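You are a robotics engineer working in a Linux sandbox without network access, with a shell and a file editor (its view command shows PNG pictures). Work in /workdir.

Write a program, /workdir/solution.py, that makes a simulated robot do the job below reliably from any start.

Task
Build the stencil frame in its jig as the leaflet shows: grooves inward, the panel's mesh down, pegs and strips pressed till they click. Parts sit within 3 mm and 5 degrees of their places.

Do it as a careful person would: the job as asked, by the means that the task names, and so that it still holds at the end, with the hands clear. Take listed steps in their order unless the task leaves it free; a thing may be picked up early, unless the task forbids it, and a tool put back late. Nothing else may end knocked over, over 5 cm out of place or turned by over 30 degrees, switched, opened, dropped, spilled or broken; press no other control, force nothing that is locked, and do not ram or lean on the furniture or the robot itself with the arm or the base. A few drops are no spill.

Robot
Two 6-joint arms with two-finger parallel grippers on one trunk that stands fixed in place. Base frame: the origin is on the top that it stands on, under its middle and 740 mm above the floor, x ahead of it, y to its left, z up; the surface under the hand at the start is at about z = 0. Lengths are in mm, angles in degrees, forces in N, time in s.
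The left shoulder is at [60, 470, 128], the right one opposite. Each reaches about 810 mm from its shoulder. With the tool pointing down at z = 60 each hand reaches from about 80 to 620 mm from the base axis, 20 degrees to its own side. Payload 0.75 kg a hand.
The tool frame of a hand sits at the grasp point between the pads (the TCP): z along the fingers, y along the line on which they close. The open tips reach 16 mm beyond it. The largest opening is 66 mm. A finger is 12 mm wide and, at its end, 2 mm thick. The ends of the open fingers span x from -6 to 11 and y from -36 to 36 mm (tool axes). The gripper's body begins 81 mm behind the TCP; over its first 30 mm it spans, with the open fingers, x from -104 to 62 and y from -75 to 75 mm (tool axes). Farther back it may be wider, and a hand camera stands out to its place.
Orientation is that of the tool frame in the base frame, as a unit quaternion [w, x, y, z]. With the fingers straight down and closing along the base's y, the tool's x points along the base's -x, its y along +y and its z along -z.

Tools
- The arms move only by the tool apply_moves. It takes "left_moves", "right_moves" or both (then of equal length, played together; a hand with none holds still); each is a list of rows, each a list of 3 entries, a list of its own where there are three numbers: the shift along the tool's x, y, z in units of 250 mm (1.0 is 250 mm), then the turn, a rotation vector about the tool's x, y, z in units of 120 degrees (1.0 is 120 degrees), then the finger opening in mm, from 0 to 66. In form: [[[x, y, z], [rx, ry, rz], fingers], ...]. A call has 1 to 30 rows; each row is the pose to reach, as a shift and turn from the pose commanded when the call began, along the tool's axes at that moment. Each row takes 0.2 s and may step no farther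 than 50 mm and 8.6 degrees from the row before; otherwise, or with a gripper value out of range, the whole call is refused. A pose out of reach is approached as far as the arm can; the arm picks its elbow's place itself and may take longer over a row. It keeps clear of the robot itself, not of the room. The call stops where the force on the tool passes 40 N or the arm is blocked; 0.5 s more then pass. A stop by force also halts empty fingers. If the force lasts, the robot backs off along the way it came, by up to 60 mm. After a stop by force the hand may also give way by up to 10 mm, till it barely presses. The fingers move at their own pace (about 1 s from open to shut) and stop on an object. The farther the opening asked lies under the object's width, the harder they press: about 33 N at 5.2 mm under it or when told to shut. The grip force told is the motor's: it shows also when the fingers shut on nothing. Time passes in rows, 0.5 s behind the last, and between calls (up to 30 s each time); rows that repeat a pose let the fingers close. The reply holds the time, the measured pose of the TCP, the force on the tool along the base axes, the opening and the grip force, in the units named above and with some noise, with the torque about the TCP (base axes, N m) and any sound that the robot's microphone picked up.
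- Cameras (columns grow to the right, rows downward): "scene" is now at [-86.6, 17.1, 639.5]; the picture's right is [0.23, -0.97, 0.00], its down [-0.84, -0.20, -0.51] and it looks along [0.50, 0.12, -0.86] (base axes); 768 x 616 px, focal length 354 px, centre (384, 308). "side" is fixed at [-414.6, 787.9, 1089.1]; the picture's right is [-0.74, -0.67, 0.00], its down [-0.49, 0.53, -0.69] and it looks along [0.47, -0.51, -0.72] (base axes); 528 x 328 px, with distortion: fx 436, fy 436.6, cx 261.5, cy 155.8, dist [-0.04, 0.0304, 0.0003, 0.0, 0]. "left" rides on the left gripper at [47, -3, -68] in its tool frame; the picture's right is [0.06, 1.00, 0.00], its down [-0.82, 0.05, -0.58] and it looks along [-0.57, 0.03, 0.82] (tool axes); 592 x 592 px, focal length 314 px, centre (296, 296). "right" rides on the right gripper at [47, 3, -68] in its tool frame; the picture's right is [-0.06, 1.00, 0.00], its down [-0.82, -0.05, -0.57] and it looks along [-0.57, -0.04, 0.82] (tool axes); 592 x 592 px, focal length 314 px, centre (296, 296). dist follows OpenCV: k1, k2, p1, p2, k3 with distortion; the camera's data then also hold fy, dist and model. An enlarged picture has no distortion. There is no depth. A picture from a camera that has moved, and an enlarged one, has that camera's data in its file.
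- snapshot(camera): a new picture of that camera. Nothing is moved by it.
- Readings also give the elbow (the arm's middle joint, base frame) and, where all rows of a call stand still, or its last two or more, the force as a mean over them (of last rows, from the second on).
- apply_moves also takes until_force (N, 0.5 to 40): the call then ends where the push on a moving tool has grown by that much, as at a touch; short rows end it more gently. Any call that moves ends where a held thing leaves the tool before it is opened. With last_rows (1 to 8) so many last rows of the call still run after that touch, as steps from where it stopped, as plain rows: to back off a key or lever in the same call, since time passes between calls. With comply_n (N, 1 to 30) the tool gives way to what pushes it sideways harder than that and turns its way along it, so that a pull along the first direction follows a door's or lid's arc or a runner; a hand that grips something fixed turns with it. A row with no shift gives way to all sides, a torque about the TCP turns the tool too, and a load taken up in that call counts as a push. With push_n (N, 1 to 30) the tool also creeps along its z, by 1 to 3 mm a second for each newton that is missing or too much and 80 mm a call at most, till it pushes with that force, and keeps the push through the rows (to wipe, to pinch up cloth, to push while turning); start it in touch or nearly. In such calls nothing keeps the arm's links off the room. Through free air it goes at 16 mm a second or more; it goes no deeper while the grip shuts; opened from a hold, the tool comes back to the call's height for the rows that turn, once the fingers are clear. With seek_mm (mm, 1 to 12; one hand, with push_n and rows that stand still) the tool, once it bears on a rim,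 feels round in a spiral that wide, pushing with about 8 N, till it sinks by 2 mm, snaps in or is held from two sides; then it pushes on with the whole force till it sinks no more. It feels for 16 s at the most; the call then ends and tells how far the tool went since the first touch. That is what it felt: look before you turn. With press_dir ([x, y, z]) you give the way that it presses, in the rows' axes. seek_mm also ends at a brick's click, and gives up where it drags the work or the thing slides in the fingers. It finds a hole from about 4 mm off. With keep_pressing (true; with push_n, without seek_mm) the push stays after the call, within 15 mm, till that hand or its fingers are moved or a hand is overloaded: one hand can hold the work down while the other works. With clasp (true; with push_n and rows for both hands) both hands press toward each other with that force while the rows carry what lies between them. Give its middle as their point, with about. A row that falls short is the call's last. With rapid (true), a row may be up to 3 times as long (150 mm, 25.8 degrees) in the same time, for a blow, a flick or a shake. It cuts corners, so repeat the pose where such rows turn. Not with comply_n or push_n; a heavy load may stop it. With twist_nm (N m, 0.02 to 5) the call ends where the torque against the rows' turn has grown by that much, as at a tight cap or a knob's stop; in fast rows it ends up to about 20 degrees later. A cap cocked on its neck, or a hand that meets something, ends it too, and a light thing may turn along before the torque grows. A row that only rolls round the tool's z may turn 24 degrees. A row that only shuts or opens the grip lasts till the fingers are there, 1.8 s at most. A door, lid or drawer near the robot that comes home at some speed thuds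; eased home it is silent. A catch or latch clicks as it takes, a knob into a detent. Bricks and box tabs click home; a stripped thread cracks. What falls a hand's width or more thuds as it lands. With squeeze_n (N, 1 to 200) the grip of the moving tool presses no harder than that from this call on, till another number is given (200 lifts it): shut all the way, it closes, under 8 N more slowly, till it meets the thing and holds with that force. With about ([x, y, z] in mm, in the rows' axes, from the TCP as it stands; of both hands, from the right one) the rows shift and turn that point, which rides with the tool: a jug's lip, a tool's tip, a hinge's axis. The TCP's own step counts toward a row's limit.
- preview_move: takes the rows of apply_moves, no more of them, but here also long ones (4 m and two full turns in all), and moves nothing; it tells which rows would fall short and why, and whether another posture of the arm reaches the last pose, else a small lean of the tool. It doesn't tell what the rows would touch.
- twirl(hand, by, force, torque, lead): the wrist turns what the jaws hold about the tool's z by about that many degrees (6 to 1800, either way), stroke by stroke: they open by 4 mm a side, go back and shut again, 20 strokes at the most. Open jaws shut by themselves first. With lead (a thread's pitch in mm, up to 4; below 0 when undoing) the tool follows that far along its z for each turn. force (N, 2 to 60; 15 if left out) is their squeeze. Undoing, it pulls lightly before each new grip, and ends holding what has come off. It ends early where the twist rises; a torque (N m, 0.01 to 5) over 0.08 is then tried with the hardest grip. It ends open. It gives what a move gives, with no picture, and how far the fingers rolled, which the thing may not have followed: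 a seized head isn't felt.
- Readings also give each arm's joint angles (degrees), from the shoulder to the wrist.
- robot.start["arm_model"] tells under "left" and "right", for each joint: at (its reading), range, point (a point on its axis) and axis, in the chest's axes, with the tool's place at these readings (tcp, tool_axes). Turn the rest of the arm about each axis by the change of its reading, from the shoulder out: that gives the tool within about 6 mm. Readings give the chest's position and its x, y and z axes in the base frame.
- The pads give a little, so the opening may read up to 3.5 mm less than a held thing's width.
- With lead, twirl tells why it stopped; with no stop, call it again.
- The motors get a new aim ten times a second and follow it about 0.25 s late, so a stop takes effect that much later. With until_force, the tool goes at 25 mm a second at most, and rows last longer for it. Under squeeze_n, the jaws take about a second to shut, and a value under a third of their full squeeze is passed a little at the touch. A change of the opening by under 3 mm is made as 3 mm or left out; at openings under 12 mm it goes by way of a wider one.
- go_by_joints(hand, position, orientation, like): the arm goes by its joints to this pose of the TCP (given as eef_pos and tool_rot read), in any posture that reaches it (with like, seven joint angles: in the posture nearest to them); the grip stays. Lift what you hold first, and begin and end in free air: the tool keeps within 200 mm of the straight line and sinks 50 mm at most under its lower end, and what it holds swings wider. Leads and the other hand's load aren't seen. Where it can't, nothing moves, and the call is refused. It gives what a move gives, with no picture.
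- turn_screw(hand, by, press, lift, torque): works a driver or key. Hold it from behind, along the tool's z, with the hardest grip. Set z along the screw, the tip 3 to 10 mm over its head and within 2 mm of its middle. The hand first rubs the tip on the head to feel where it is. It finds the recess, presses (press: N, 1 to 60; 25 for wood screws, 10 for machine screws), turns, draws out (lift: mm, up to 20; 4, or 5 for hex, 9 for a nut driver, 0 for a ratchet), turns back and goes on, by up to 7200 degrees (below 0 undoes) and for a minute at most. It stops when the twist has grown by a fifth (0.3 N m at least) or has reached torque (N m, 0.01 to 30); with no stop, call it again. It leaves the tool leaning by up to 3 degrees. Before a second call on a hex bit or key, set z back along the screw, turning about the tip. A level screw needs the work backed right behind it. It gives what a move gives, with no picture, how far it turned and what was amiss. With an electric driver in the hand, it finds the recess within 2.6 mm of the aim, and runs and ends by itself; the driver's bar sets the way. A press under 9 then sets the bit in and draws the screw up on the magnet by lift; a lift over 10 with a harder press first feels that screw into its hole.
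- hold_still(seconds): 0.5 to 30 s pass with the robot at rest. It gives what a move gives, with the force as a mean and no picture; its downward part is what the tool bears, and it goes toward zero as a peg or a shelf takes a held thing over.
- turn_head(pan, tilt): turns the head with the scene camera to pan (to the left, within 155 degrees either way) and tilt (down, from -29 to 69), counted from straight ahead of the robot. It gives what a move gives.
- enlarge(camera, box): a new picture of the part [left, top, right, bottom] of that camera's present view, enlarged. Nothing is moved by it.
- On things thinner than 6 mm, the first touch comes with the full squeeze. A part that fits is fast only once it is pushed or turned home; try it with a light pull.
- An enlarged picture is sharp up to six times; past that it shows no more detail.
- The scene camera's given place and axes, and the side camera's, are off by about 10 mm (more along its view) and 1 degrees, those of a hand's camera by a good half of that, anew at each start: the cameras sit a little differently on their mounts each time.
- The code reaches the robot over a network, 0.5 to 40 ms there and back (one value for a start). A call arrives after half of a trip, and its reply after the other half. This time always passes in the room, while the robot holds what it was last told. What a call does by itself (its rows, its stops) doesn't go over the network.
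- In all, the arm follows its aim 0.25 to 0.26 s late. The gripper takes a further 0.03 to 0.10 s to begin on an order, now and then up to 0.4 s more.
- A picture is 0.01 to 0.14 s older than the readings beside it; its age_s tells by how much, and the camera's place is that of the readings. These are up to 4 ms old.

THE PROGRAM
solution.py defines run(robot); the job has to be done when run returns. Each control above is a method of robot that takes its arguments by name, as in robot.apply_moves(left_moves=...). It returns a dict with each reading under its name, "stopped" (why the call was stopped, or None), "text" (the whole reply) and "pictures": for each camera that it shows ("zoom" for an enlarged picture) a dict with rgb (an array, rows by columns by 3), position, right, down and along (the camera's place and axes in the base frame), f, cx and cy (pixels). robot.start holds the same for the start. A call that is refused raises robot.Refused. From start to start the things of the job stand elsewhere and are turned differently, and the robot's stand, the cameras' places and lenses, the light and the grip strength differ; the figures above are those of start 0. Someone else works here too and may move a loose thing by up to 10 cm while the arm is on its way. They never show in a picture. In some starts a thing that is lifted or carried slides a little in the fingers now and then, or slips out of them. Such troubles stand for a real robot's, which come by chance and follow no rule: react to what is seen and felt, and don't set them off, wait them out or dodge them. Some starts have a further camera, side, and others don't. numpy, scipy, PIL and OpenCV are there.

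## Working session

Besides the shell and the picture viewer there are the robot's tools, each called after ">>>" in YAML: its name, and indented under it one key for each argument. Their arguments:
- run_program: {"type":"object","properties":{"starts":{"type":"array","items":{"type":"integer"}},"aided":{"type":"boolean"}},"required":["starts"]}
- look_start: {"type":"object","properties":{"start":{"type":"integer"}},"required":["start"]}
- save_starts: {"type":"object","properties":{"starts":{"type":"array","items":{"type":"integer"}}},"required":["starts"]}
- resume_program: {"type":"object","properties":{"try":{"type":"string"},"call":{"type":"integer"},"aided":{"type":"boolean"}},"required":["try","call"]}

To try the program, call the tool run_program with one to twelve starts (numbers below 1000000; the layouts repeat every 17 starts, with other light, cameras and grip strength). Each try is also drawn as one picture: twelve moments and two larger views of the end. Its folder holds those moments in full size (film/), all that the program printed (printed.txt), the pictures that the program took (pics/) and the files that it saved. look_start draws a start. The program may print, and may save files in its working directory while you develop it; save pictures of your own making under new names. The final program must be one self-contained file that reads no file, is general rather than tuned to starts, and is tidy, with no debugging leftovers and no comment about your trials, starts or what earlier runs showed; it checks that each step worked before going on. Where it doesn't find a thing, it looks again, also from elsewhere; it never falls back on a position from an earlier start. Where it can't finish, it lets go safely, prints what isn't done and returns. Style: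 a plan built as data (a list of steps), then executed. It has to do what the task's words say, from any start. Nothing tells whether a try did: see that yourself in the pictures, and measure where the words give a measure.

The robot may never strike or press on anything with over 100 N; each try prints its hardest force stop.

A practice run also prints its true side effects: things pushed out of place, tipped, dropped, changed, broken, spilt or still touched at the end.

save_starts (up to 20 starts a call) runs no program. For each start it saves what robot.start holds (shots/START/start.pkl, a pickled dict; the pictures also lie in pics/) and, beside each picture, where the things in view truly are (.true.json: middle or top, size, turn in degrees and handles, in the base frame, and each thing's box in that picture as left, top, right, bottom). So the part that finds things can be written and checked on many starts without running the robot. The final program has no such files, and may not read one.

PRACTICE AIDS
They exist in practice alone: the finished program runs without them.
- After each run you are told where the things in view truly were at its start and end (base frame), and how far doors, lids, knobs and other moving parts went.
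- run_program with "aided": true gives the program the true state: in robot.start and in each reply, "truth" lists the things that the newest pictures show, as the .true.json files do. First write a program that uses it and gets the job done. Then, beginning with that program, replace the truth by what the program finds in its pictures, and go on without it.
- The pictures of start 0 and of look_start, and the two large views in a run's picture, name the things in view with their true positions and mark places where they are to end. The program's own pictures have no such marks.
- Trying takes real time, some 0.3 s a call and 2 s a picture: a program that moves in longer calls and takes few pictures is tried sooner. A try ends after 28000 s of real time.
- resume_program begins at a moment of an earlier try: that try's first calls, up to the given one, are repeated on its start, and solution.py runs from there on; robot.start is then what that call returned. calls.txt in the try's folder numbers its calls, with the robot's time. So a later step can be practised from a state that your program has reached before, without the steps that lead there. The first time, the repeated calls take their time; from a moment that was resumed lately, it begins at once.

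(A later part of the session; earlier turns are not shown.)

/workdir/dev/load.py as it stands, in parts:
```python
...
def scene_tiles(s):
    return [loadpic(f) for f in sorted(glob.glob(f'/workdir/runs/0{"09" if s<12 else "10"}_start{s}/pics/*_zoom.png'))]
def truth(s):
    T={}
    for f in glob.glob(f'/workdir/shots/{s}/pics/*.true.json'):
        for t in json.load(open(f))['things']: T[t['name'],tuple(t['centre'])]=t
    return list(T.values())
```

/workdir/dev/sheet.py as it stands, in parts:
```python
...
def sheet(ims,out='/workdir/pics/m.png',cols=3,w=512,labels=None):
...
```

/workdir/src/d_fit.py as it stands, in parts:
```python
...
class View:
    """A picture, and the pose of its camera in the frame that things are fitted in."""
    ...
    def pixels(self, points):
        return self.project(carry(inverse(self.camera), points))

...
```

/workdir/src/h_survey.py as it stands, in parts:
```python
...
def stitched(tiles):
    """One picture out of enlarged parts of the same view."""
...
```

```bash
cd /workdir && cat src/0_head.py src/a_math.py src/b_shape.py src/c_parts.py
```

```text
import functools
import itertools
import math

import cv2
import numpy as np
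from scipy.spatial import ConvexHull
from scipy.spatial.transform import Rotation
# ---------------------------------------------------------------- poses

def turn(vec):
    """Rotation matrix of a rotation vector in degrees."""
    return cv2.Rodrigues(np.radians(np.asarray(vec, float)))[0]


def turn_vec(rot):
    """Rotation vector, in degrees, of a rotation matrix."""
    return Rotation.from_matrix(rot).as_rotvec(degrees=True)


def rot_x(angle):
    c, s = math.cos(math.radians(angle)), math.sin(math.radians(angle))
    return np.array([[1, 0, 0], [0, c, -s], [0, s, c]])


def rot_y(angle):
    c, s = math.cos(math.radians(angle)), math.sin(math.radians(angle))
    return np.array([[c, 0, s], [0, 1, 0], [-s, 0, c]])


def rot_z(angle):
    c, s = math.cos(math.radians(angle)), math.sin(math.radians(angle))
    return np.array([[c, -s, 0], [s, c, 0], [0, 0, 1]])


def pose(rot=None, at=(0, 0, 0)):
    out = np.eye(4)
    out[:3, 3] = at
    if rot is not None:
        out[:3, :3] = rot
    return out


def inverse(p):
    return pose(p[:3, :3].T, -p[:3, :3].T @ p[:3, 3])


def carry(p, points):
    """Points of the frame p, expressed in the frame that p is given in."""
    return np.asarray(points, float) @ p[:3, :3].T + p[:3, 3]


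def shifted(p, by):
    return pose(p[:3, :3], p[:3, 3] + by)


def nudged(p, step):
    """p shifted by step[:3] and turned about its own origin by step[3:], both in the outer axes."""
    return pose(turn(step[3:6]) @ p[:3, :3], p[:3, 3] + step[:3])


def gap(a, b):
    """The step for which nudged(a, step) is b."""
    return np.r_[b[:3, 3] - a[:3, 3], turn_vec(b[:3, :3] @ a[:3, :3].T)]


def unit(v):
    v = np.asarray(v, float)
    return v / np.maximum(np.linalg.norm(v, axis=-1, keepdims=True), 1e-12)


def angle_between(a, b):
    return math.degrees(math.acos(np.clip(unit(a) @ unit(b), -1, 1)))


def least_turn(a, b):
    """The smallest rotation that takes direction a to direction b."""
    axis = np.cross(a, b)
    if np.linalg.norm(axis) < 1e-9:
        axis = np.cross(a, [0.6, 0.8, 0.1])
    return turn(unit(axis) * angle_between(a, b))


def wrapped(angle):
    return (angle + 180) % 360 - 180


norm = np.linalg.norm
UP = np.array([0., 0., 1.])
DOWN = np.diag([-1., 1., -1.])
# ---------------------------------------------------------------- solid models

class Solid:
    """A convex body between two outlines that have equally many corners."""

    def __init__(self, low, high, bevel=0.0, edged=True):
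        low, high = np.array(low, float), np.array(high, float)
        self.corners = np.vstack([low, high])
        self.bevel = bevel
        planes = ConvexHull(self.corners).equations
        self.planes = planes[np.unique(planes.round(5) + 0.0, axis=0, return_index=True)[1]]
        rims = [(o[i - 1], o[i]) for o in (low, high) for i in range(len(o))]
        self.edges = rims + list(zip(low, high)) if edged else []


def outline(x0, x1, y0, y1, z):
    return [(x0, y0, z), (x1, y0, z), (x1, y1, z), (x0, y1, z)]


def block(x0, x1, y0, y1, z0, z1, **how):
    return Solid(outline(x0, x1, y0, y1, z0), outline(x0, x1, y0, y1, z1), **how)


def drum(x, y, radius, z0, z1, top_radius=None):
    ring = np.array([(math.cos(a), math.sin(a), 0) for a in np.arange(12) * math.pi / 6])
    return Solid(ring * radius + (x, y, z0), ring * (top_radius or radius) + (x, y, z1), edged=False)


def rim(x, y, z, radius, up, outward=1, bevel=0.0, count=40):
    """Edge samples of a circular rim; up and outward tell on which sides of it the air is."""
    a = np.arange(count) * 2 * math.pi / count
    out = np.c_[np.cos(a), np.sin(a), 0 * a]
    air = unit(out * outward + up * UP)
    centre = out * radius + (x, y, z) - air * bevel * math.sqrt(2)
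    return np.c_[centre, np.cross(UP, out), air, np.tile([math.sqrt(.5), bevel, 0], (count, 1))]


def flank(radius, z0, z1, count=10):
    """Edge samples of the two outlines of a cylinder about the z axis."""
    return np.array([(0, 0, z, 0, 0, 1, 0, 0, 0, 1, radius, side)
                     for side in (1, -1) for z in np.linspace(z0, z1, count)])


class Shape:
    """A union of solids, less some hollows, with samples along its edges.

    An edge sample is a row: point, tangent, direction into the air, cosine of
    half the angle that the material fills, radius of the rounding, side.
    """

    def __init__(self, solids, hollows=(), round_edges=(), colour=None, step=2.0):
        self.solids, self.hollows, self.colour = list(solids), list(hollows), colour
        most = max(len(s.planes) for s in self.solids)
        self.planes = np.array([np.resize(s.planes, (most, 4)) for s in self.solids])
        corners = np.vstack([s.corners for s in self.solids])
        self.low, self.high = corners.min(0), corners.max(0)
        self.centre, self.radius = (self.low + self.high) / 2, norm(self.high - self.low) / 2
        self.box = np.array(list(itertools.product(*zip(self.low, self.high))))
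        self.corners = corners
        self.edges = np.vstack([self._straight_edges(step)] + list(round_edges))

    def _filled(self, points):
        def within(solids):
            return np.any([(points @ s.planes[:, :3].T + s.planes[:, 3]).max(-1) < 1e-6 for s in solids], axis=0)
        return within(self.solids) & ~within(self.hollows) if self.hollows else within(self.solids)

    def _straight_edges(self, step):
        rows = []
        for solid in self.solids + self.hollows:
            for a, b in solid.edges:
                length = norm(b - a) - 2 * solid.bevel - 1.0
                count = int(length / step + 0.37) + 1
                if length > 0.5:
                    along = ((np.arange(count) + 0.5) / count - 0.5) * length
                    rows += [np.r_[(a + b) / 2 + s * unit(b - a), unit(b - a), solid.bevel] for s in along]
        if not rows:
            return np.zeros((0, 12))
        rows = np.array(rows)
        point, tangent, bevel = rows[:, :3], rows[:, 3:6], rows[:, 6]
        u = unit(np.cross(tangent, np.eye(3)[np.abs(tangent).argmin(1)]))
        a = (np.arange(24) + 0.5) * math.pi / 12
        ring = u[:, None] * np.cos(a)[:, None] + np.cross(tangent, u)[:, None] * np.sin(a)[:, None]
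        filled = self._filled(point[:, None] + 0.1 * ring)
        share = filled.sum(1)
        air = -unit((ring * filled[..., None]).sum(1))
        rows = np.c_[point - air * bevel[:, None] * math.sqrt(2), tangent, air,
                     np.cos(share * math.pi / 24), bevel, 0 * bevel]
        rows = rows[(share > 1) & (share < 23) & (np.abs(share - 12) > 1)]
        return rows[np.sort(np.unique(rows[:, :3].round(2), axis=0, return_index=True)[1])]

    def distance(self, points):
        """A lower bound of each point's distance from the shape; below 0 inside."""
        return (self.planes[..., :3] @ points.T + self.planes[..., 3:]).max(1).min(0)

    def hides(self, points, eye, grow):
        """Which points the shape, grown by so many mm, hides from the eye."""
        start = self.planes[..., :3] @ points.T + self.planes[..., 3:] - grow
        end = (self.planes[..., :3] @ eye + self.planes[..., 3] - grow)[..., None]
        cut = start / np.where(np.abs(start - end) < 1e-9, 1e-9, start - end)
        enter = np.where(start > 0, np.where(end > 0, 2, cut), 0).max(1)
        leave = np.where((end > 0) & (start <= 0), cut, 1).min(1)
        return (enter < leave).any(0)
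# ---------------------------------------------------------------- the kit and the gripper

SLOT_Y = 5.05       # a bar's slots lie this far from its middle, on the side of its groove
FLOOR = 23.0        # height of the jig's floor
BOARD_TOP = 9.0


def slot(x):
    return block(x - 30.5, x + 30.5, SLOT_Y - 3.1, SLOT_Y + 3.1, 0, 10)


def make_long_bar():
    return Shape([block(-130, 130, -17, 17, -10, 0), block(-95, 95, -17, 17, 0, 5), block(-95, 95, -17, 12, 5, 10)],
                 [slot(-45), slot(45)], [rim(x, 0, 0, 4.5, 1, -1, count=24) for x in (-113, 113)], 'wood')


def make_short_bar():
    return Shape([block(-65.3, 65.3, -17, 17, -10, 0), block(-100, 100, -17, 17, 0, 5), block(-100, 100, -17, 12, 5, 10),
                  block(71, 100, 12, 17, 5, 10), block(-100, -71, 12, 17, 5, 10)],
                 [slot(0)], [rim(x, 0, 10, 4.5, 1, -1, count=24) for x in (-83, 83)], 'wood')


def make_panel():
    def ring(x, y, z0, z1):
        return [block(-x, x, 59.4, y, z0, z1), block(-x, x, -y, -59.4, z0, z1),
                block(89.5, x, -59.4, 59.4, z0, z1), block(-x, -89.5, -59.4, 59.4, z0, z1)]
    shape = Shape(ring(99.5, 69.5, 6, 10) + ring(94.5, 64.3, -10, 6) + [block(-89.5, 89.5, -59.4, 59.4, -10, -9)], step=3)
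    shape.edges = shape.edges[shape.edges[:, 2] > 9]       # the walls mirror their surroundings
    return shape


def make_peg():
    return Shape([drum(0, 0, 9, 3, 15), drum(0, 0, 3.9, -13, 3), drum(0, 0, 2.7, -15, -13, 3.9)], [],
                 [rim(0, 0, 15, 9, 1, bevel=2.0), rim(0, 0, 3, 9, -1), rim(0, 0, -15, 2.7, -1, count=16),
                  flank(9, 3.5, 12.5), flank(3.9, -12.5, 2.5)], 'black')


def make_strip():
    tip = Solid(outline(-28.8, 28.8, -1.85, 1.85, -8.5), outline(-30, 30, -2.6, 2.6, -6.8))
    return Shape([block(-34, 34, -11.5, 11.5, 0.5, 8.5, bevel=1.0), block(-30, 30, -2.6, 2.6, -6.8, 0.5), tip],
                 colour='blue', step=1.5)


def make_corners():
    def profile(inner, outer):
        return [(inner, FLOOR), (outer, FLOOR), (outer, 32), (inner + 3, 32), (inner, 27.8)]
    solids = []
    for mirror in itertools.product((1, -1), (1, -1), (1,)):
        solids.append(Solid(*[np.array([(x, y, z) for x, z in profile(131, 144.2)]) * mirror for y in (69.9, 114.1)]))
        solids.append(Solid(*[np.array([(x, y, z) for y, z in profile(101, 114.1)]) * mirror for x in (100, 130.2)]))
    return Shape(solids, colour='yellow', step=3)


def make_racks():
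    return Shape([block(x - 36, x + 36, y - 9, y + 9, BOARD_TOP, 19.5) for x, y in RACK_SLOTS]
                 + [block(198.5, 398.5, -149, -121, BOARD_TOP, 22.6)],
                 [block(x - 31.2, x + 31.2, y - 3.2, y + 3.2, 10, 19.5) for x, y in RACK_SLOTS], [], 'wood', step=4)


def make_fingers(opening):
    """Both fingers in the tool's axes; only the straight ends have edges that are fitted."""
    sections = [(16, -1.45, 8.45, 0, 2.1), (-24, -15, 16.9, 3.6, 17.4), (-38, -20, 29, 4.5, 23), (-81, -25, 29, 5, 26)]
    solids = []
    for side in (1, -1):
        cuts = [np.array(outline(x0, x1, y0 + opening / 2, y1 + opening / 2, z)) * (1, side, 1)
                for z, x0, x1, y0, y1 in sections]
        solids += [Solid(cuts[i + 1], cuts[i], edged=i == 0) for i in range(3)]
        solids[-3].edges = solids[-3].edges[4:]
    return Shape(solids, colour='black', step=1.0)


@functools.lru_cache(maxsize=None)
def fingers_at(tenths):
    return make_fingers(tenths / 10)


RACK_SLOTS = list(itertools.product((235, 355), (-75, -28, 19)))
SHAPES = {'long bar': make_long_bar(), 'short bar': make_short_bar(), 'panel': make_panel(),
          'peg': make_peg(), 'strip': make_strip()}
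CORNERS, RACKS = make_corners(), make_racks()
PLATES = Shape([block(-146, 146, -116, 116, BOARD_TOP, FLOOR, bevel=0.8), block(-440, 440, -165, 165, 0, BOARD_TOP, bevel=0.8)],
               step=8)
FIXTURE = (CORNERS, RACKS, PLATES)
PALM = Shape([block(-24, 24, -76, 76, -112, -72), block(24, 62, -11, 11, -90, -60), block(-104, -24, -33, 33, -130, -81),
              block(-36, 36, -36, 36, -230, -112)], step=50)
```

```bash
cd /workdir && cat src/d_fit.py src/e_arm.py
```

```text
# ---------------------------------------------------------------- fitting models to pictures

class View:
    """A picture, and the pose of its camera in the frame that things are fitted in."""

    def __init__(self, picture, camera=None):
        self.rgb = picture['rgb']
        self.f, self.centre = picture['f'], np.array([picture['cx'], picture['cy']]) - 0.5
        self.size = np.array(self.rgb.shape[1::-1])
        axes = np.c_[picture['right'], picture['down'], picture['along']]
        self.told = pose(Rotation.from_matrix(axes).as_matrix(), picture['position'])
        self.camera = self.told if camera is None else camera
        self.image = cv2.GaussianBlur(self.rgb.astype(np.float32), (0, 0), 0.8)

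    def project(self, local):
        """Pixels of points that are given in the camera's axes."""
        return local[..., :2] / np.maximum(local[..., 2:], 1.0) * self.f + self.centre

    def pixels(self, points):
        return self.project(carry(inverse(self.camera), points))

    def on_level(self, pixel, z):
        """The point at height z that a pixel shows."""
        ray = self.camera[:3, :3] @ np.r_[(np.asarray(pixel) - self.centre) / self.f, 1]
        return self.camera[:3, 3] + ray * (z - self.camera[2, 3]) / ray[2]

    def sample(self, pixels):
        pixels = pixels.astype(np.float32)
        return cv2.remap(self.image, pixels[..., 0], pixels[..., 1], cv2.INTER_LINEAR, borderMode=cv2.BORDER_REPLICATE)


def ramp(value, low, high):
    return np.clip((value - low) / (high - low), 0, 1)


def likeness(colour, rgb):
    """How well pixels match a material, from 0 to 1."""
    r, g, b = np.moveaxis(rgb, -1, 0) + 6.0
    if colour == 'blue':
        return ramp(b / r, 1.45, 1.9) * ramp(b / g, 1.15, 1.35)
    if colour == 'yellow':
        return ramp(g / b, 1.7, 2.4) * ramp(g / r, 0.68, 0.76)
    if colour == 'wood':
        return np.maximum(ramp(r / b, 1.08, 1.25) * ramp(r / g, 1.0, 1.06) * ramp(g / b, 0.95, 1.05), ramp(r, 225, 245))
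    if colour == 'pink':
        return ramp(r / g, 1.5, 1.8) * ramp(b / g, 0.95, 1.15)
    if colour == 'black':
        return ramp(g + r, 260, 160) * ramp(np.maximum(b, r) / g, 1.5, 1.3)
    return np.ones_like(r)


class Trace:
    """The edges that a shape should show in a view, and the picture's edges near each of them."""

    def __init__(self, view, shape, seen, others, reach, most=220):
        self.view = view
        edges, eye = shape.edges, inverse(seen)[:3, 3]
        tangent, air, fill, bevel, side = edges[:, 3:6], edges[:, 6:9], edges[:, 9], edges[:, 10], edges[:, 11]
        sight = eye - edges[:, :3]
        across = np.cross(tangent, unit(sight))
        foreshort = norm(across, axis=1)
        across = unit(across)
        toward = np.cross(across, tangent)
        facing = (toward * air).sum(1)
        across *= np.where(side != 0, side, np.where((across * air).sum(1) < 0, -1, 1))[:, None]
        contour = np.abs(facing) < fill
        lean = np.clip(bevel / np.maximum(norm(sight, axis=1) * foreshort, 1e-6), 0, 0.9)[:, None]
        point = edges[:, :3] + bevel[:, None] * (across * np.sqrt(1 - lean ** 2) + toward * lean)
        local = carry(seen, point)
        pixel = view.project(local)
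        ok = (contour | ((facing > fill) & (bevel == 0))) & (foreshort > 0.3) & (local[:, 2] > 15)
        index = np.flatnonzero(ok & ((pixel > 4) & (pixel < view.size - 5)).all(1))
        index = index[np.linspace(0, len(index) - 1, min(len(index), 2 * most)).astype(int)]
        index = index[~shape.hides(point[index], eye, -0.3 - 0.2 * min(bevel.max(), 1.5))]
        self.expected = len(index)
        for other, other_seen, margin in others:
            back = inverse(other_seen)
            there = carry(back, local[index])
            ray = unit(there - back[:3, 3])
            if len(index) and norm(np.cross(ray, other.centre - back[:3, 3]), axis=1).min() < other.radius + margin:
                index = index[~other.hides(there, back[:3, 3], margin)]
        self.open_share = len(index) / max(self.expected, 1)
        index = index[np.linspace(0, len(index) - 1, min(len(index), most)).astype(int)]
        self.index, self.point, self.contour = index, point[index], contour[index]
        self.count = len(index)
        if self.count:
            pixel = pixel[index]
            along = unit(view.project(carry(seen, self.point + 0.1 * tangent[index])) - pixel)
            normal = np.c_[along[:, 1], -along[:, 0]]
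            outward = view.project(carry(seen, self.point + 0.1 * across[index])) - pixel
            self.normal = normal * np.sign((normal * outward).sum(1))[:, None]
            self.pixel, self.scale = pixel, view.f / norm(local[index], axis=1)
            self._search(shape.colour, along, reach)

    def _search(self, colour, along, reach):
        """Up to three edges of the picture across each sample, with their merits."""
        span = max(reach * np.median(self.scale), 3.5)
        pitch = max(1.0, span / 22)
        half = int(span / pitch) + 4
        steps = np.arange(-half, half + 1) * pitch
        grid = self.pixel[:, None] + self.normal[:, None] * steps[:, None]
        line = sum(self.view.sample(grid + along[:, None] * s) for s in (-2, 0, 2)) / 3
        slope = norm(line[:, 2:] - line[:, :-2], axis=2)
        like = likeness(colour, line)
        before, here, after = slope[:, 1:-3], slope[:, 2:-2], slope[:, 3:-1]
        inner, outer = np.maximum(like[:, :-6], like[:, 1:-5]), np.minimum(like[:, 6:], like[:, 5:-1])
        contrast = here / (line[:, 3:-3].mean(2) + 25)
        merit = contrast ** 2 / (contrast ** 2 + 0.06 ** 2) * (0.7 + 0.3 * ramp(contrast, 0, 0.5))
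        merit *= 0.03 + np.where(self.contour[:, None], inner, np.maximum(inner, outer))
        if colour in ('blue', 'yellow'):
            merit *= np.where(self.contour[:, None], 1 - 0.6 * outer, 1)
        merit *= (here >= before) & (here > after)
        best = np.argsort(-merit, axis=1)[:, :3]
        rows = np.arange(self.count)[:, None]
        fine = 0.5 * (before - after) / np.minimum(before - 2 * here + after, -1e-6)
        self.offset = steps[3:-3][best] + np.clip(fine[rows, best], -0.5, 0.5) * pitch
        self.merit = merit[rows, best]

    def moved(self, seen):
        """How far, in pixels, each sample moves across its edge if the shape is seen so."""
        return ((self.view.project(carry(seen, self.point)) - self.pixel) * self.normal).sum(1)

    def match(self, moved, spread):
        """Residual, weight and support of each sample for a tolerance in mm."""
        sigma = np.maximum(spread * self.scale, 0.6)[:, None]
        miss = self.offset - moved[:, None]
        belief = self.merit * np.exp(-0.5 * (miss / sigma) ** 2)
        total = belief.sum(1)
        return (belief * miss).sum(1) / (total + 1e-9), total / (total + 0.15) / sigma[:, 0] ** 2, belief.max(1)


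def solve(layout, sigma, reach, finest=0.2, start=None, prior=None):
    """Finds the parameters for which the edges of some shapes lie on those of the pictures.

    layout(x) lists (view, shape, pose of the shape in the camera, others that may hide it);
    sigma is how far each parameter is expected from 0; prior(x) gives further residuals.
    Returns the parameters, their covariance and each entry's share of edges found.
    """
    sigma = np.asarray(sigma, float)
    x = np.zeros(len(sigma)) if start is None else np.array(start, float)
    probes = np.diag(np.minimum(sigma, 0.05))
    spread, normal = max(reach / 2, finest), np.diag(sigma ** -2.0)
    for last in itertools.count():
        traces = [Trace(*entry, reach=2.5 * spread) for entry in layout(x)]
        live = [i for i, t in enumerate(traces) if t.count]
        if not live:
            return x, np.diag(sigma ** 2), traces
        tried = [layout(x + d) for d in probes]
        slopes = [np.array([traces[i].moved(t[i][2]) for t in tried]).T / probes.diagonal() for i in live]
        if prior is not None:
            rest = prior(x)
            bend = np.array([prior(x + d) - rest for d in probes]).T / probes.diagonal()
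        step = np.zeros(len(x))
        for _ in range(5):
            normal, pull = np.diag(sigma ** -2.0), -(x + step) / sigma ** 2
            if prior is not None:
                normal, pull = normal + bend.T @ bend, pull - bend.T @ (rest + bend @ step)
            for i, slope in zip(live, slopes):
                miss, weight, _ = traces[i].match(slope @ step, spread)
                weight = weight * max(0.5, min(spread, 4.0))
                normal, pull = normal + slope.T @ (slope * weight[:, None]), pull + slope.T @ (weight * miss)
            step += np.linalg.solve(normal, pull)
        x = x + step
        if spread <= finest:
            break
        spread = max(spread * 0.6, finest)
    traces = [Trace(*entry, reach=1.5) for entry in layout(x)]
    return x, np.linalg.inv(normal), traces


def support(traces, spread=0.4):
    """The share of the expected edges that the pictures show."""
    found = [t.match(np.zeros(t.count), spread)[2] for t in traces if t.count]
    return float(np.concatenate(found).mean()) if found else 0.0
# ---------------------------------------------------------------- arm kinematics

SHOULDER = np.array([60, 470, 128.])        # of the left arm; the right one is its mirror image
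UPPER_ARM, UPPER_BEND = math.hypot(59.55, 300), math.degrees(math.atan2(59.55, 300))
FOREARM, HAND_LENGTH = 300.0, 199.74
JOINT_RANGE = np.array([[-100, -60, 14, -165, 14, -170], [100, 66, 160, 165, 121, 170.]])
ERROR_SIZE = np.r_[0.5, 0.5, 0.6, 1.5, 1.5, 1.5,        # joint zeros
                   6, 6, 2, 0.2, 0.2, 0.3,              # place of the arm's foot
                   1.5, 0.8, 1.2,                       # link lengths
                   0.4, 0.4, 0.4, 0.25, 0.25, 0.25,     # fingers on the wrist
                   4, 4, 4, 0.7, 0.7, 0.7]              # camera on the hand


def rotations(axis, angles):
    """A stack of rotations about one coordinate axis."""
    c, s = np.cos(np.radians(angles)), np.sin(np.radians(angles))
    out = np.zeros(np.shape(angles) + (3, 3))
    i, j = (axis + 1) % 3, (axis + 2) % 3
    out[..., axis, axis], out[..., i, i], out[..., j, j], out[..., i, j], out[..., j, i] = 1, c, c, -s, s
    return out


class Arm:
    """Joint angles to tool poses and back, for stacks of them, with the given errors of build."""

    def __init__(self, side, errors=np.zeros(len(ERROR_SIZE))):
        self.side, self.errors = side, errors
        self.zeros = errors[:6]
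        self.foot = nudged(pose(at=SHOULDER * (1, side, 1)), errors[6:12])
        self.stand_off, self.upper, self.fore = errors[12:15] + (0, UPPER_ARM, FOREARM)
        self.tip = nudged(pose(at=(0, 0, HAND_LENGTH)), errors[15:21])

    def chain(self, q):
        """Elbow, wrist and tool pose."""
        q = np.asarray(q, float) + self.zeros
        waist = rotations(2, q[..., 0])
        elbow = waist[..., 0] * self.stand_off + (waist @ rotations(1, q[..., 1] + UPPER_BEND))[..., 2] * self.upper
        fore = waist @ rotations(1, q[..., 1] + q[..., 2])
        wrist = np.zeros(q.shape[:-1] + (4, 4))
        wrist[..., :3, :3] = fore @ rotations(2, q[..., 3]) @ rotations(1, q[..., 4]) @ rotations(2, q[..., 5])
        wrist[..., :3, 3], wrist[..., 3, 3] = elbow + fore[..., 2] * self.fore, 1
        wrist = self.foot @ wrist
        return carry(self.foot, elbow), wrist[..., :3, 3], wrist @ self.tip

    def tool(self, q):
        return self.chain(q)[2]

    def joints(self, tool):
        """The angles with the elbow up and the wrist bent down; NaN where the arm is too short."""
        wrist = inverse(self.foot) @ tool @ inverse(self.tip)
        x, y, z = np.moveaxis(wrist[..., :3, 3], -1, 0)
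        out = np.hypot(x, y) - self.stand_off
        cosine = (out ** 2 + z ** 2 - self.upper ** 2 - self.fore ** 2) / (2 * self.upper * self.fore)
        bend = np.arccos(np.where(np.abs(cosine) < 1, cosine, np.nan))
        lift = np.arctan2(out, z) - np.arctan2(self.fore * np.sin(bend), self.upper + self.fore * cosine)
        waist, lift, bend = np.degrees(np.arctan2(y, x)), np.degrees(lift), np.degrees(bend)
        w = rotations(1, -lift - bend) @ rotations(2, -waist) @ wrist[..., :3, :3]
        hand = np.degrees([np.arctan2(w[..., 1, 2], w[..., 0, 2]), np.arccos(np.clip(w[..., 2, 2], -1, 1)),
                           np.arctan2(w[..., 2, 1], -w[..., 2, 0])])
        return np.stack([waist, lift - UPPER_BEND, bend + UPPER_BEND, *hand], -1) - self.zeros

    def slopes(self, q, point=(0, 0, 0)):
        """How a point of the tool shifts and turns for a degree of each joint."""
        tools = self.tool(q + np.vstack([np.zeros(6), 0.01 * np.eye(6)])) @ pose(at=point)
        return np.array([gap(tools[0], t) for t in tools[1:]]).T / 0.01

    def weight_on_joints(self, q):
        """The torque of gravity on each joint, in N m."""
        elbow, wrist, tool = self.chain(q[..., None, :] + np.vstack([np.zeros(6), 0.01 * np.eye(6)]))
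        energy = 7.9 * elbow[..., 2] + 7.9 * wrist[..., 2] + 3.5 * tool[..., 2, 3]
        return (energy[..., :1] - energy[..., 1:]) / 1000 / math.radians(0.01)


def joint_room(q):
    """Degrees to the nearest joint limit; below 0 for postures that can't be taken."""
    return np.nan_to_num(np.minimum(q - JOINT_RANGE[0], JOINT_RANGE[1] - q).min(-1), nan=-99)
```

```bash
cd /workdir && cat src/g_hand.py src/h_survey.py dev/load.py dev/build.py dev/sheet.py; cat exp/servo.py
```

```text
# ---------------------------------------------------------------- driving one arm

SAG = np.array([0, 0.21, 0.12, 0.65, 0.5, 0])               # degrees for each N m of the arm's weight
STICKING = np.array([0.18, 0.62, 0.58, 0.2, 0.3, 0.27])     # degrees that a joint trails its command
SCATTER = np.array([0.1, 0.14, 0.2, 0.15, 0.18, 0.18])      # how exactly a joint goes where it is sent
STIFFNESS = np.array([2.0, 2.0, 2.5, 0.9, 0.9, 0.5])        # N m for each degree
JOINT_SETS = np.array(list(itertools.product((False, True), repeat=6)))[1:]


class Hand:
    """One arm: keeps track of its command, and makes up for the sag and friction of its joints."""

    def __init__(self, robot, name):
        self.robot, self.name = robot, name
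        self.side = 1 if name == 'left' else -1
        self.signs = np.array([-1, 1, 1, -1, 1, -1]) if name == 'left' else np.ones(6)
        self.nominal = self.arm = Arm(self.side)
        self.learnt = np.zeros((3, 6))
        self.asked = 66.0
        self.read(robot.start)
        self.command = self.nominal.tool(self.q)

    def read(self, reply):
        """Takes the joint angles that agree best with all readings."""
        self.reply = reply
        q = np.delete(reply[self.name + '_joint angles'], 2) * self.signs
        told = pose(Rotation.from_quat(np.roll(reply[self.name + '_tool_rot'], -1)).as_matrix(), reply[self.name + '_eef_pos'])
        trust = np.array([1, 1, 1, 1.2, 1.2, 1.2])
        rows = np.vstack([self.nominal.slopes(q) * trust[:, None], 1.6 * np.eye(6)])
        self.q = q + np.linalg.lstsq(rows, np.r_[gap(self.nominal.tool(q), told) * trust, np.zeros(6)], rcond=None)[0]
        self.opening = reply[self.name + '_grip_width']

    @property
    def tool(self):
        return self.arm.tool(self.q)

    def trail(self, q, way):
        """How far the joints end from their command after going up (1), down (-1) or nowhere (0)."""
        weight = self.nominal.weight_on_joints(q)
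        sticking = STICKING + np.abs(weight) * (0, 0.087, 0, 0.1, 0.1, 0)
        drift = self.learnt[1] + self.learnt[2] * (way > 0) + self.learnt[0] * (way < 0)
        return SAG * weight - way * sticking + drift

    def send(self, commands, **how):
        """Plays commanded joint angles, one set a row."""
        poses = self.nominal.tool(np.array(commands))
        for first in range(0, len(poses), 30):
            steps = inverse(self.command) @ poses[first:first + 30]
            rows = [[(s[:3, 3] / 250).tolist(), (turn_vec(s[:3, :3]) / 120).tolist(), float(self.asked)] for s in steps]
            self.read(self.robot.apply_moves(**{self.name + '_moves': rows}, **how))
            self.command = poses[first:first + 30][-1]
            if self.reply['stopped']:
                return False
        return True

    def follow(self, path, **how):
        """Takes the joints through the postures of a path, one a row."""
        path = np.array(path)
        moves = np.diff(np.vstack([self.q, path]), axis=0)
        ways = np.sign(moves) * (np.abs(np.cumsum(moves[::-1], 0)[::-1]) + np.abs(np.cumsum(moves, 0)) > 0.2)
        done = self.send(path - self.trail(path, ways), **how)
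        if done:
            self.learn(path[-1], ways[-1], 0.5)
        return done

    def learn(self, goal, way, gain):
        miss = np.clip(self.q - goal, -1, 1)
        self.learnt[0] += gain * miss * (way < 0)
        self.learnt[2] += gain * miss * (way > 0)

    def settle(self, goal, point, slack, tries=10, log=None):
        """Brings a point of the tool to its goal, within slack, by the fewest and finest joints."""
        for attempt in range(tries + 1):
            miss = gap(self.tool @ pose(at=point), goal @ pose(at=point)) / slack
            if log is not None: log.append(dict(miss=miss * slack, q=self.q.copy(), cmd=self.nominal.joints(self.command)))
            if norm(miss) < 1 or attempt == tries:
                return norm(miss) < 1
            slopes = self.arm.slopes(self.q, point) / np.array(slack)[:, None]
            best = None
            for used in JOINT_SETS:
                step = np.zeros(6)
                step[used] = np.linalg.lstsq(slopes[:, used], miss, rcond=None)[0]
                cost = norm(miss - slopes @ step) ** 2 + norm(slopes * SCATTER * used) ** 2
                if best is None or cost < best[0]:
                    best = cost, step
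            aim, way = self.q + best[1], np.sign(best[1])
            if log is not None: log[-1]['step'] = best[1]
            self.send([aim - self.trail(aim, way)])
            self.learn(aim, way, 0.6)
# ---------------------------------------------------------------- finding things with the head camera

def stitched(tiles):
    """One picture out of enlarged parts of the same view."""
    f = tiles[0]['f']
    starts = [-np.array([t['cx'], t['cy']]) * f / t['f'] for t in tiles]
    low = np.floor(np.min(starts, 0))
    size = np.ceil(np.max([s + np.array(t['rgb'].shape[1::-1]) * f / t['f'] for s, t in zip(starts, tiles)], 0) - low)
    rgb = np.zeros((int(size[1]), int(size[0]), 3), np.uint8)
    for start, tile in zip(starts, tiles):
        scale = f / tile['f']
        shift = start - low + (scale - 1) / 2
        warp = np.array([[scale, 0, shift[0]], [0, scale, shift[1]]])
        cv2.warpAffine(tile['rgb'], warp, rgb.shape[1::-1], rgb, cv2.INTER_LINEAR, cv2.BORDER_TRANSPARENT)
    axes = {key: np.mean([t[key] for t in tiles], 0) for key in ('position', 'right', 'down', 'along')}
    return dict(axes, rgb=rgb, f=f, cx=-low[0], cy=-low[1])
import glob,pickle,sys,time,json,os
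_G=globals()
for _f in sorted(glob.glob('/workdir/src/*.py')): exec(compile(open(_f).read(),_f,'exec'),_G)
from sheet import sheet,pics
np.set_printoptions(precision=2,suppress=True,linewidth=170)
def draw(traces,k=1,gamma=.7,spread=.3):
    v=traces[0].view; im=(255*(v.rgb/255.)**gamma).astype(np.uint8)
    im=cv2.resize(im,None,fx=k,fy=k,interpolation=cv2.INTER_CUBIC)
    for t in traces:
        if not t.count or t.view is not v: continue
        s=t.match(np.zeros(t.count),spread)[2]
        for p,q in zip(t.pixel,s): cv2.circle(im,tuple((((p+.5)*k-.5)*16).round().astype(int).tolist()),20,(0,255,0) if q>.3 else (255,0,0),-1,cv2.LINE_AA,4)
    return im
def loadpic(f):
    d=json.load(open(f[:-4]+'.json')); d['rgb']=cv2.imread(f)[...,::-1].copy(); return d
def scene_tiles(s):
    return [loadpic(f) for f in sorted(glob.glob(f'/workdir/runs/0{"09" if s<12 else "10"}_start{s}/pics/*_zoom.png'))]
def truth(s):
    T={}
    for f in glob.glob(f'/workdir/shots/{s}/pics/*.true.json'):
        for t in json.load(open(f))['things']: T[t['name'],tuple(t['centre'])]=t
    return list(T.values())
import glob,sys
extra=sys.argv[1:]
head=open('/workdir/src/0_head.py').read()
body=[open(f).read().strip('\n') for f in sorted(glob.glob('/workdir/src/*.py'))[1:]]
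txt=head.strip('\n')+'\n\n\n'+'\n\n\n'.join(body)+'\n'
for e in extra: txt+='\n\n'+open(e).read()
open('/workdir/solution.py','w').write(txt); print(len(txt.splitlines()),'lines')
import pickle,sys,numpy as np,cv2
def sheet(ims,out='/workdir/pics/m.png',cols=3,w=512,labels=None):
    rows=(len(ims)+cols-1)//cols
    hs=[int(i.shape[0]*w/i.shape[1]) for i in ims]; H=max(hs)
    W=np.zeros((rows*H,cols*w,3),np.uint8)
    for k,i in enumerate(ims):
        t=cv2.resize(np.ascontiguousarray(i),(w,hs[k]),interpolation=cv2.INTER_AREA)
        if labels: cv2.putText(t,str(labels[k]),(4,16),0,.5,(255,255,0),1,cv2.LINE_AA)
        W[k//cols*H:k//cols*H+hs[k],k%cols*w:k%cols*w+w]=t
    cv2.imwrite(out,W[...,::-1])
def pics(run): return [l for l in pickle.load(open(f'/workdir/runs/{run}/log.pkl','rb')) if l['kind']=='pic']
import sys,pickle; sys.path.insert(0,'/workdir/dev'); import kin0
def goj(h,M):
    q=h.nominal.joints(M)
    h.read(h.robot.go_by_joints(hand=h.name,position=M[:3,3].tolist(),orientation=kin0.quat(M[:3,:3]),like=np.insert(q*h.signs,2,0).tolist())); h.command=M.copy()
def run(robot):
    H={n:Hand(robot,n) for n in('left','right')}; rng=np.random.default_rng(0); out=dict(pics=[],servo=[])
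    for h in H.values():
        goj(h,pose(rot_z(15*h.side)@DOWN,[311,537*h.side,300]))
    try:
      h=H['right']
      while len(out['servo'])<25:
        M=pose(rot_z(rng.uniform(-60,150))@DOWN,[rng.uniform(280,450),rng.uniform(-250,-20),100])
        qa=h.arm.joints(shifted(M,[0,0,40]))
        if joint_room(qa)<2: continue
        n=int(abs(qa-h.q).max()/3)+2
        h.follow([h.q+(qa-h.q)*(i+1)/n for i in range(n)]); log=[]
        h.follow([h.arm.joints(shifted(M,[0,0,z])) for z in (30,20,10,4,0)])
        h.settle(M,(0,0,25),[.45,.45,1.8,1.2,1.2,.6],tries=8,log=log); T0=h.tool
        h.follow([h.arm.joints(shifted(T0,[0,0,-z])) for z in (2,4,6)]); log2=gap(h.tool,shifted(T0,[0,0,-6]))
        out['servo'].append((log,log2,h.learnt.copy()))
    finally: pickle.dump(out,open('log.pkl','wb'))
```

```bash
cd /workdir && cat dev/kin0.py; cat > /tmp/a.py <<'E'
import sys; sys.path.insert(0,'/workdir/dev')
from load import *
p=stitched(scene_tiles(2)); cv2.imwrite('/workdir/pics/m.png',cv2.resize(p['rgb'],None,fx=.6,fy=.6,interpolation=cv2.INTER_AREA)[...,::-1])
print({k:v for k,v in p.items() if k!='rgb'})
for t in truth(2): print({k:v for k,v in t.items() if k!='box'})
E
python3 /tmp/a.py; ls runs | tr '\n' ' '; ls runs/009_start2 runs/009_start2/pics
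```

```text
import numpy as np, pickle, time
from scipy.spatial.transform import Rotation as Rot
def rv(v): return Rot.from_rotvec(np.asarray(v,float),degrees=True).as_matrix()
def lg(R): return Rot.from_matrix(R).as_rotvec(degrees=True)
def T(R=None,p=(0,0,0)):
    M=np.eye(4); M[:3,3]=p
    if R is not None: M[:3,:3]=R
    return M
def inv(M): return T(M[:3,:3].T,-M[:3,:3].T@M[:3,3])
def Rx(a): return rv([a,0,0])
def Ry(a): return rv([0,a,0])
def Rz(a): return rv([0,0,a])
DOWN=np.diag([-1.,1,-1])
SH={'left':np.array([60,470,128.]),'right':np.array([60,-470,128.])}
SG={'left':np.array([-1,1,1,-1,1,-1.]),'right':np.ones(6)}
L3=199.74
def fk(h,q):
    R1=Rz(q[0]); R2=R1@Ry(q[1]); R3=R2@Ry(q[2]); R=R3@Rz(q[3])@Ry(q[4])@Rz(q[5])
    return T(R,SH[h]+R2@[59.55,0,300]+R3@[0,0,300]+R@[0,0,L3])
def ik(h,M,flip=False):
    w=M[:3,3]-L3*M[:3,2]-SH[h]
    q0=np.degrees(np.arctan2(w[1],w[0])); r=np.hypot(w[0],w[1]); d=np.hypot(r,w[2]); a=np.hypot(59.55,300); off=np.degrees(np.arctan2(59.55,300))
    c=(d*d-a*a-9e4)/(600*a)
    if abs(c)>1: return None
    e=np.arccos(c); s=np.degrees(np.arctan2(r,w[2])-np.arctan2(300*np.sin(e),a+300*c))
    q1=s-off; q2=np.degrees(e)+off
    W=(Rz(q0)@Ry(q1+q2)).T@M[:3,:3]
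    sg=-1 if flip else 1
    q4=sg*np.degrees(np.arccos(np.clip(W[2,2],-1,1))); q3=np.degrees(np.arctan2(sg*W[1,2],sg*W[0,2])); q5=np.degrees(np.arctan2(sg*W[2,1],-sg*W[2,0]))
    return np.array([q0,q1,q2,q3,q4,q5])
def readq(r,h): return np.delete(np.array(r[h+'_joint angles']),2)*SG[h]
def readT(r,h):
    q=r[h+'_tool_rot']; return T(Rot.from_quat([q[1],q[2],q[3],q[0]]).as_matrix(),r[h+'_eef_pos'])
def quat(R):
    q=Rot.from_matrix(R).as_quat(); return [float(q[3]),float(q[0]),float(q[1]),float(q[2])]
class Bot:
    def __init__(s,robot):
        s.r=robot; s.last=robot.start; s.cmd={h:readT(robot.start,h) for h in SH}; s.g={h:66 for h in SH}; s.log=[]
    def goj(s,h,M,q=None):
        if q is None: q=ik(h,M)
        like=list(map(float,np.insert(q*SG[h],2,0)))
        r=s.r.go_by_joints(hand=h,position=list(map(float,M[:3,3])),orientation=quat(M[:3,:3]),like=like)
        s.cmd[h]=M.copy(); s.last=r; s.rec('goj',h); return r
    def rec(s,k,h,**kw): s.log.append(dict(kind=k,h=h,cmd={a:b.copy() for a,b in s.cmd.items()},r={a:b for a,b in s.last.items() if a not in('pictures','text')},**kw))
    def rows(s,h,Ms,g=None,**kw):
        if g is not None: s.g[h]=g
        I=inv(s.cmd[h]); rows=[]
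        for M in Ms:
            D=I@M; rows.append([list(map(float,D[:3,3]/250)),list(map(float,lg(D[:3,:3])/120)),float(s.g[h])])
        r=s.r.apply_moves(**{h+'_moves':rows},**kw); s.cmd[h]=Ms[-1].copy(); s.last=r; s.rec('rows',h); return r
    def line(s,h,M,step=40,ang=8,g=None,hold=0,**kw):
        A=s.cmd[h]; w=lg(A[:3,:3].T@M[:3,:3]); d=M[:3,3]-A[:3,3]
        n=int(max(1,np.ceil(np.linalg.norm(d)/step),np.ceil(np.linalg.norm(w)/ang)))
        Ms=[T(A[:3,:3]@rv(w*(i+1)/n),A[:3,3]+d*(i+1)/n) for i in range(n)]+[M]*hold
        for i in range(0,len(Ms),30): r=s.rows(h,Ms[i:i+30],g,**kw)
        return r
    def snap(s,cam,box=None,tag=''):
        r=s.r.snapshot(camera=cam) if box is None else s.r.enlarge(camera=cam,box=[float(b) for b in box])
        p=r['pictures'][cam if box is None else 'zoom']
        s.rec('pic',cam,pic={a:b for a,b in p.items()},tag=tag,truth=r.get('truth')); return p
    def save(s,n='log.pkl'): pickle.dump(s.log,open(n,'wb'))
{'position': array([-75.6,  -0.1, 649.7]), 'right': array([-0., -1.,  0.]), 'down': array([-0.79,  0.  , -0.62]), 'along': array([ 0.62, -0.  , -0.79]), 'f': 1285.5, 'cx': np.float64(1536.0), 'cy': np.float64(260.0)}
{'name': 'long frame bar', 'centre': [235.0, 380.0, 19.0], 'size': [260.0, 34.0, 20.0], 'yaw': -90.0, 'tilt': 0, 'foot_top_z': [9.0, 29.0]}
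{'name': 'short frame bar', 'centre': [448.0, -215.0, 19.0], 'size': [200.0, 34.0, 20.0], 'yaw': -90.0, 'tilt': 0, 'foot_top_z': [9.0, 29.0]}
{'name': 'long frame bar', 'centre': [299.0, 380.0, 19.0], 'size': [260.0, 34.0, 20.0], 'yaw': -90.0, 'tilt': 0, 'foot_top_z': [9.0, 29.0]}
{'name': 'short frame bar', 'centre': [598.0, -252.0, 10.0], 'size': [200.0, 34.0, 20.0], 'yaw': -123.0, 'tilt': 0, 'foot_top_z': [0.0, 20.0]}
{'name': 'stencil panel', 'centre': [440.0, 380.0, 19.0], 'size': [199.0, 139.0, 20.0], 'yaw': -90.0, 'tilt': 0, 'foot_top_z': [9.0, 29.0]}
{'name': 'corner peg', 'centre': [210.0, -134.0, 18.0], 'size': [18.0, 18.0, 30.0], 'yaw': -85.0, 'tilt': 92, 'foot_top_z': [9.0, 28.0]}
{'name': 'corner peg', 'centre': [205.0, -340.0, 18.0], 'size': [18.0, 18.0, 30.0], 'yaw': 59.0, 'tilt': 92, 'foot_top_z': [9.0, 28.0]}
{'name': 'corner peg', 'centre': [393.0, -101.0, 18.0], 'size': [18.0, 18.0, 30.0], 'yaw': -49.0, 'tilt': 92, 'foot_top_z': [9.0, 28.0]}
{'name': 'corner peg', 'centre': [262.0, -234.0, 18.0], 'size': [18.0, 18.0, 30.0], 'yaw': -77.0, 'tilt': 92, 'foot_top_z': [9.0, 28.0]}
{'name': 'locking strip', 'centre': [159.0, -167.0, 9.0], 'size': [68.0, 23.0, 17.0], 'yaw': -62.0, 'tilt': 0, 'foot_top_z': [0.0, 17.0]}
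{'name': 'locking strip', 'centre': [293.0, -391.0, 9.0], 'size': [68.0, 23.0, 17.0], 'yaw': 7.0, 'tilt': 180, 'foot_top_z': [0.0, 17.0]}
{'name': 'locking strip', 'centre': [342.0, -155.0, 21.0], 'size': [68.0, 23.0, 17.0], 'yaw': -90.0, 'tilt': 0, 'foot_top_z': [12.0, 29.0]}
{'name': 'locking strip', 'centre': [366.0, -228.0, 17.0], 'size': [68.0, 23.0, 17.0], 'yaw': 7.0, 'tilt': 40, 'foot_top_z': [3.0, 31.0]}
{'name': 'locking strip', 'centre': [170.0, -252.0, 9.0], 'size': [68.0, 23.0, 17.0], 'yaw': 130.0, 'tilt': 0, 'foot_top_z': [0.0, 17.0]}
{'name': 'locking strip', 'centre': [432.0, -396.0, 9.0], 'size': [68.0, 23.0, 17.0], 'yaw': 12.0, 'tilt': 180, 'foot_top_z': [0.0, 17.0]}
{'name': 'frame jig', 'centre': [370.0, 80.0, 21.0], 'size': [292.0, 232.0, 23.0], 'yaw': -90.0, 'tilt': 0, 'foot_top_z': [9.0, 32.0]}
002_start6 003_start2 004_start2 005_start0 005_start1 005_start3 005_start4 006_start2 007_start2 008_start2 008_start3 008_start4 008_start9 009_start0 009_start1 009_start10 009_start11 009_start2 009_start3 009_start4 009_start5 009_start6 009_start7 009_start8 009_start9 010_start12 010_start13 010_start14 010_start15 010_start16 011_start0 012_start0 013_start3 014_start3 015_start3 runs/009_start2:
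calls.txt
film
film.png
log.pkl
pics
printed.txt
solution.py

runs/009_start2/pics:
000_left.json
000_left.png
000_right.json
000_right.png
000_scene.json
000_scene.png
000_side.json
000_side.png
005_scene.json
005_scene.png
006_zoom.json
006_zoom.png
007_zoom.json
007_zoom.png
008_zoom.json
008_zoom.png
009_zoom.json
009_zoom.png
010_zoom.json
010_zoom.png
011_zoom.json
011_zoom.png
012_zoom.json
012_zoom.png
013_zoom.json
013_zoom.png
```

View /workdir/pics/m.png

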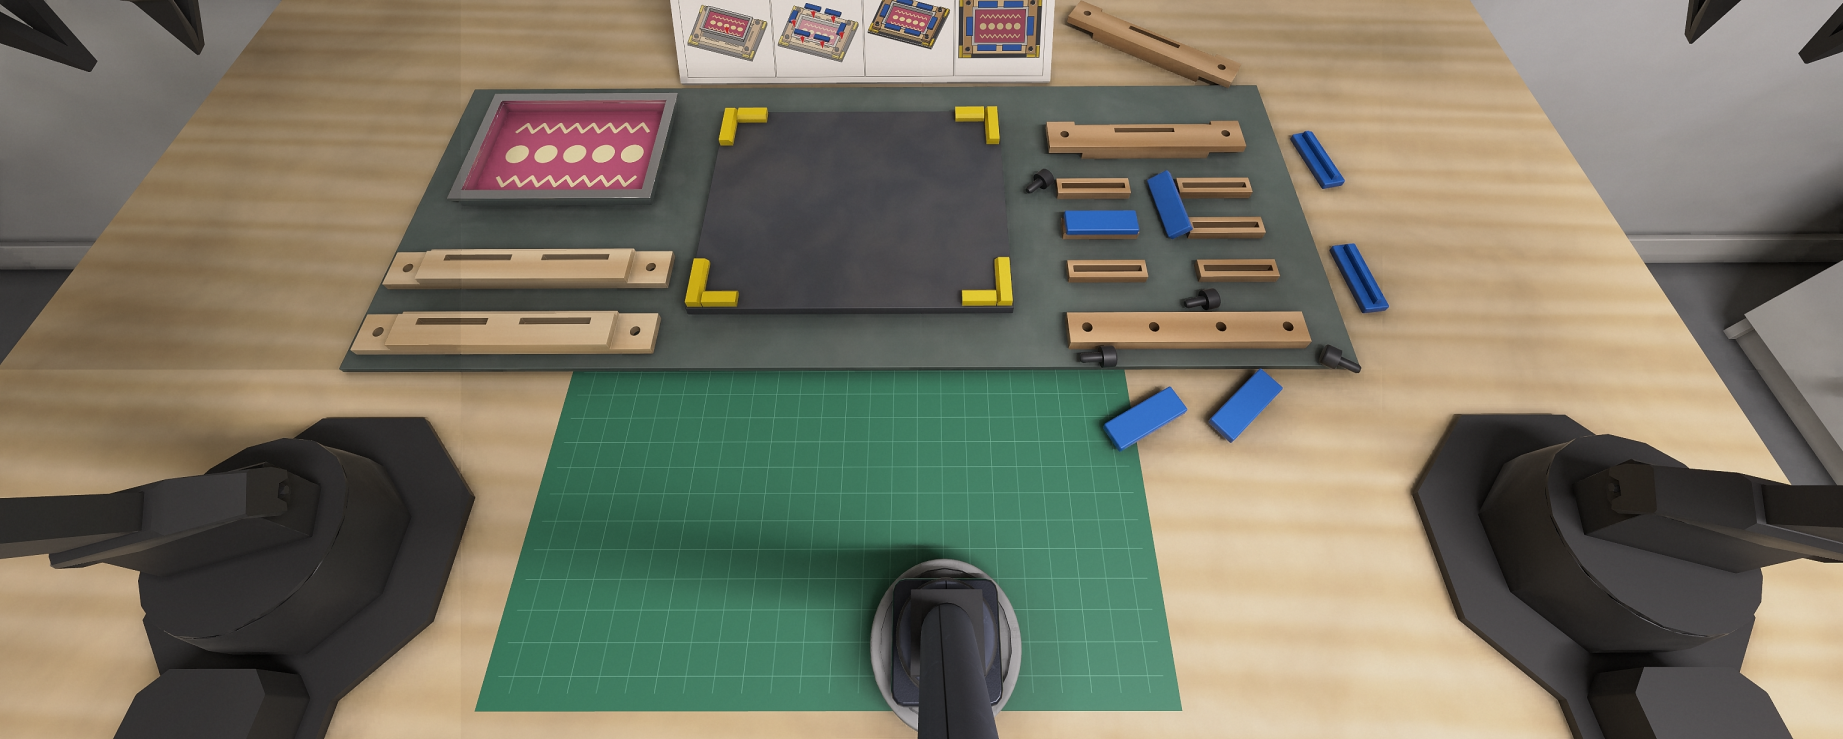

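View /workdir/start0/pics/000_side.png

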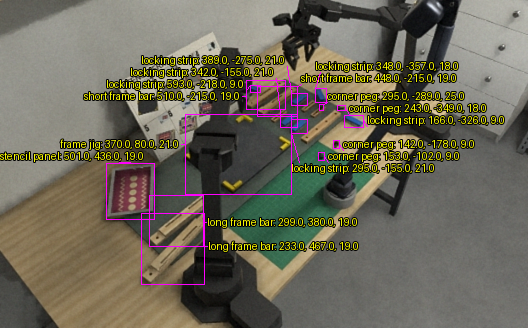

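```bash
cd /workdir && cat > /tmp/a.py <<'E'
import sys; sys.path.insert(0,'/workdir/dev')
from load import *
ims=[]
for s in range(17):
    p=stitched(scene_tiles(s)); v=View(p)
    y0=[t for t in truth(s) if t['name']=='frame jig'][0]['centre'][1]
    xs,ys=np.meshgrid(np.arange(760,40,-1.),np.arange(y0+620,y0-620,-1.),indexing='ij')
    pts=np.stack([xs,ys,0*xs+15],-1)
    px=v.pixels(pts).astype(np.float32)
    ims.append(cv2.remap(p['rgb'],px[...,0],px[...,1],cv2.INTER_LINEAR))
sheet(ims[:9],'/workdir/pics/m.png',3,660,list(range(9)))
sheet(ims[9:],'/workdir/pics/m2.png',3,660,list(range(9,17)))
E
python3 /tmp/a.py
```

```text
Traceback (most recent call last):
  File "/tmp/a.py", line 6, in <module>
    y0=[t for t in truth(s) if t['name']=='frame jig'][0]['centre'][1]
       ~~~~~~~~~~~~~~~~~~~~~~~~~~~~~~~~~~~~~~~~~~~~~~~^^^
IndexError: list index out of range
```

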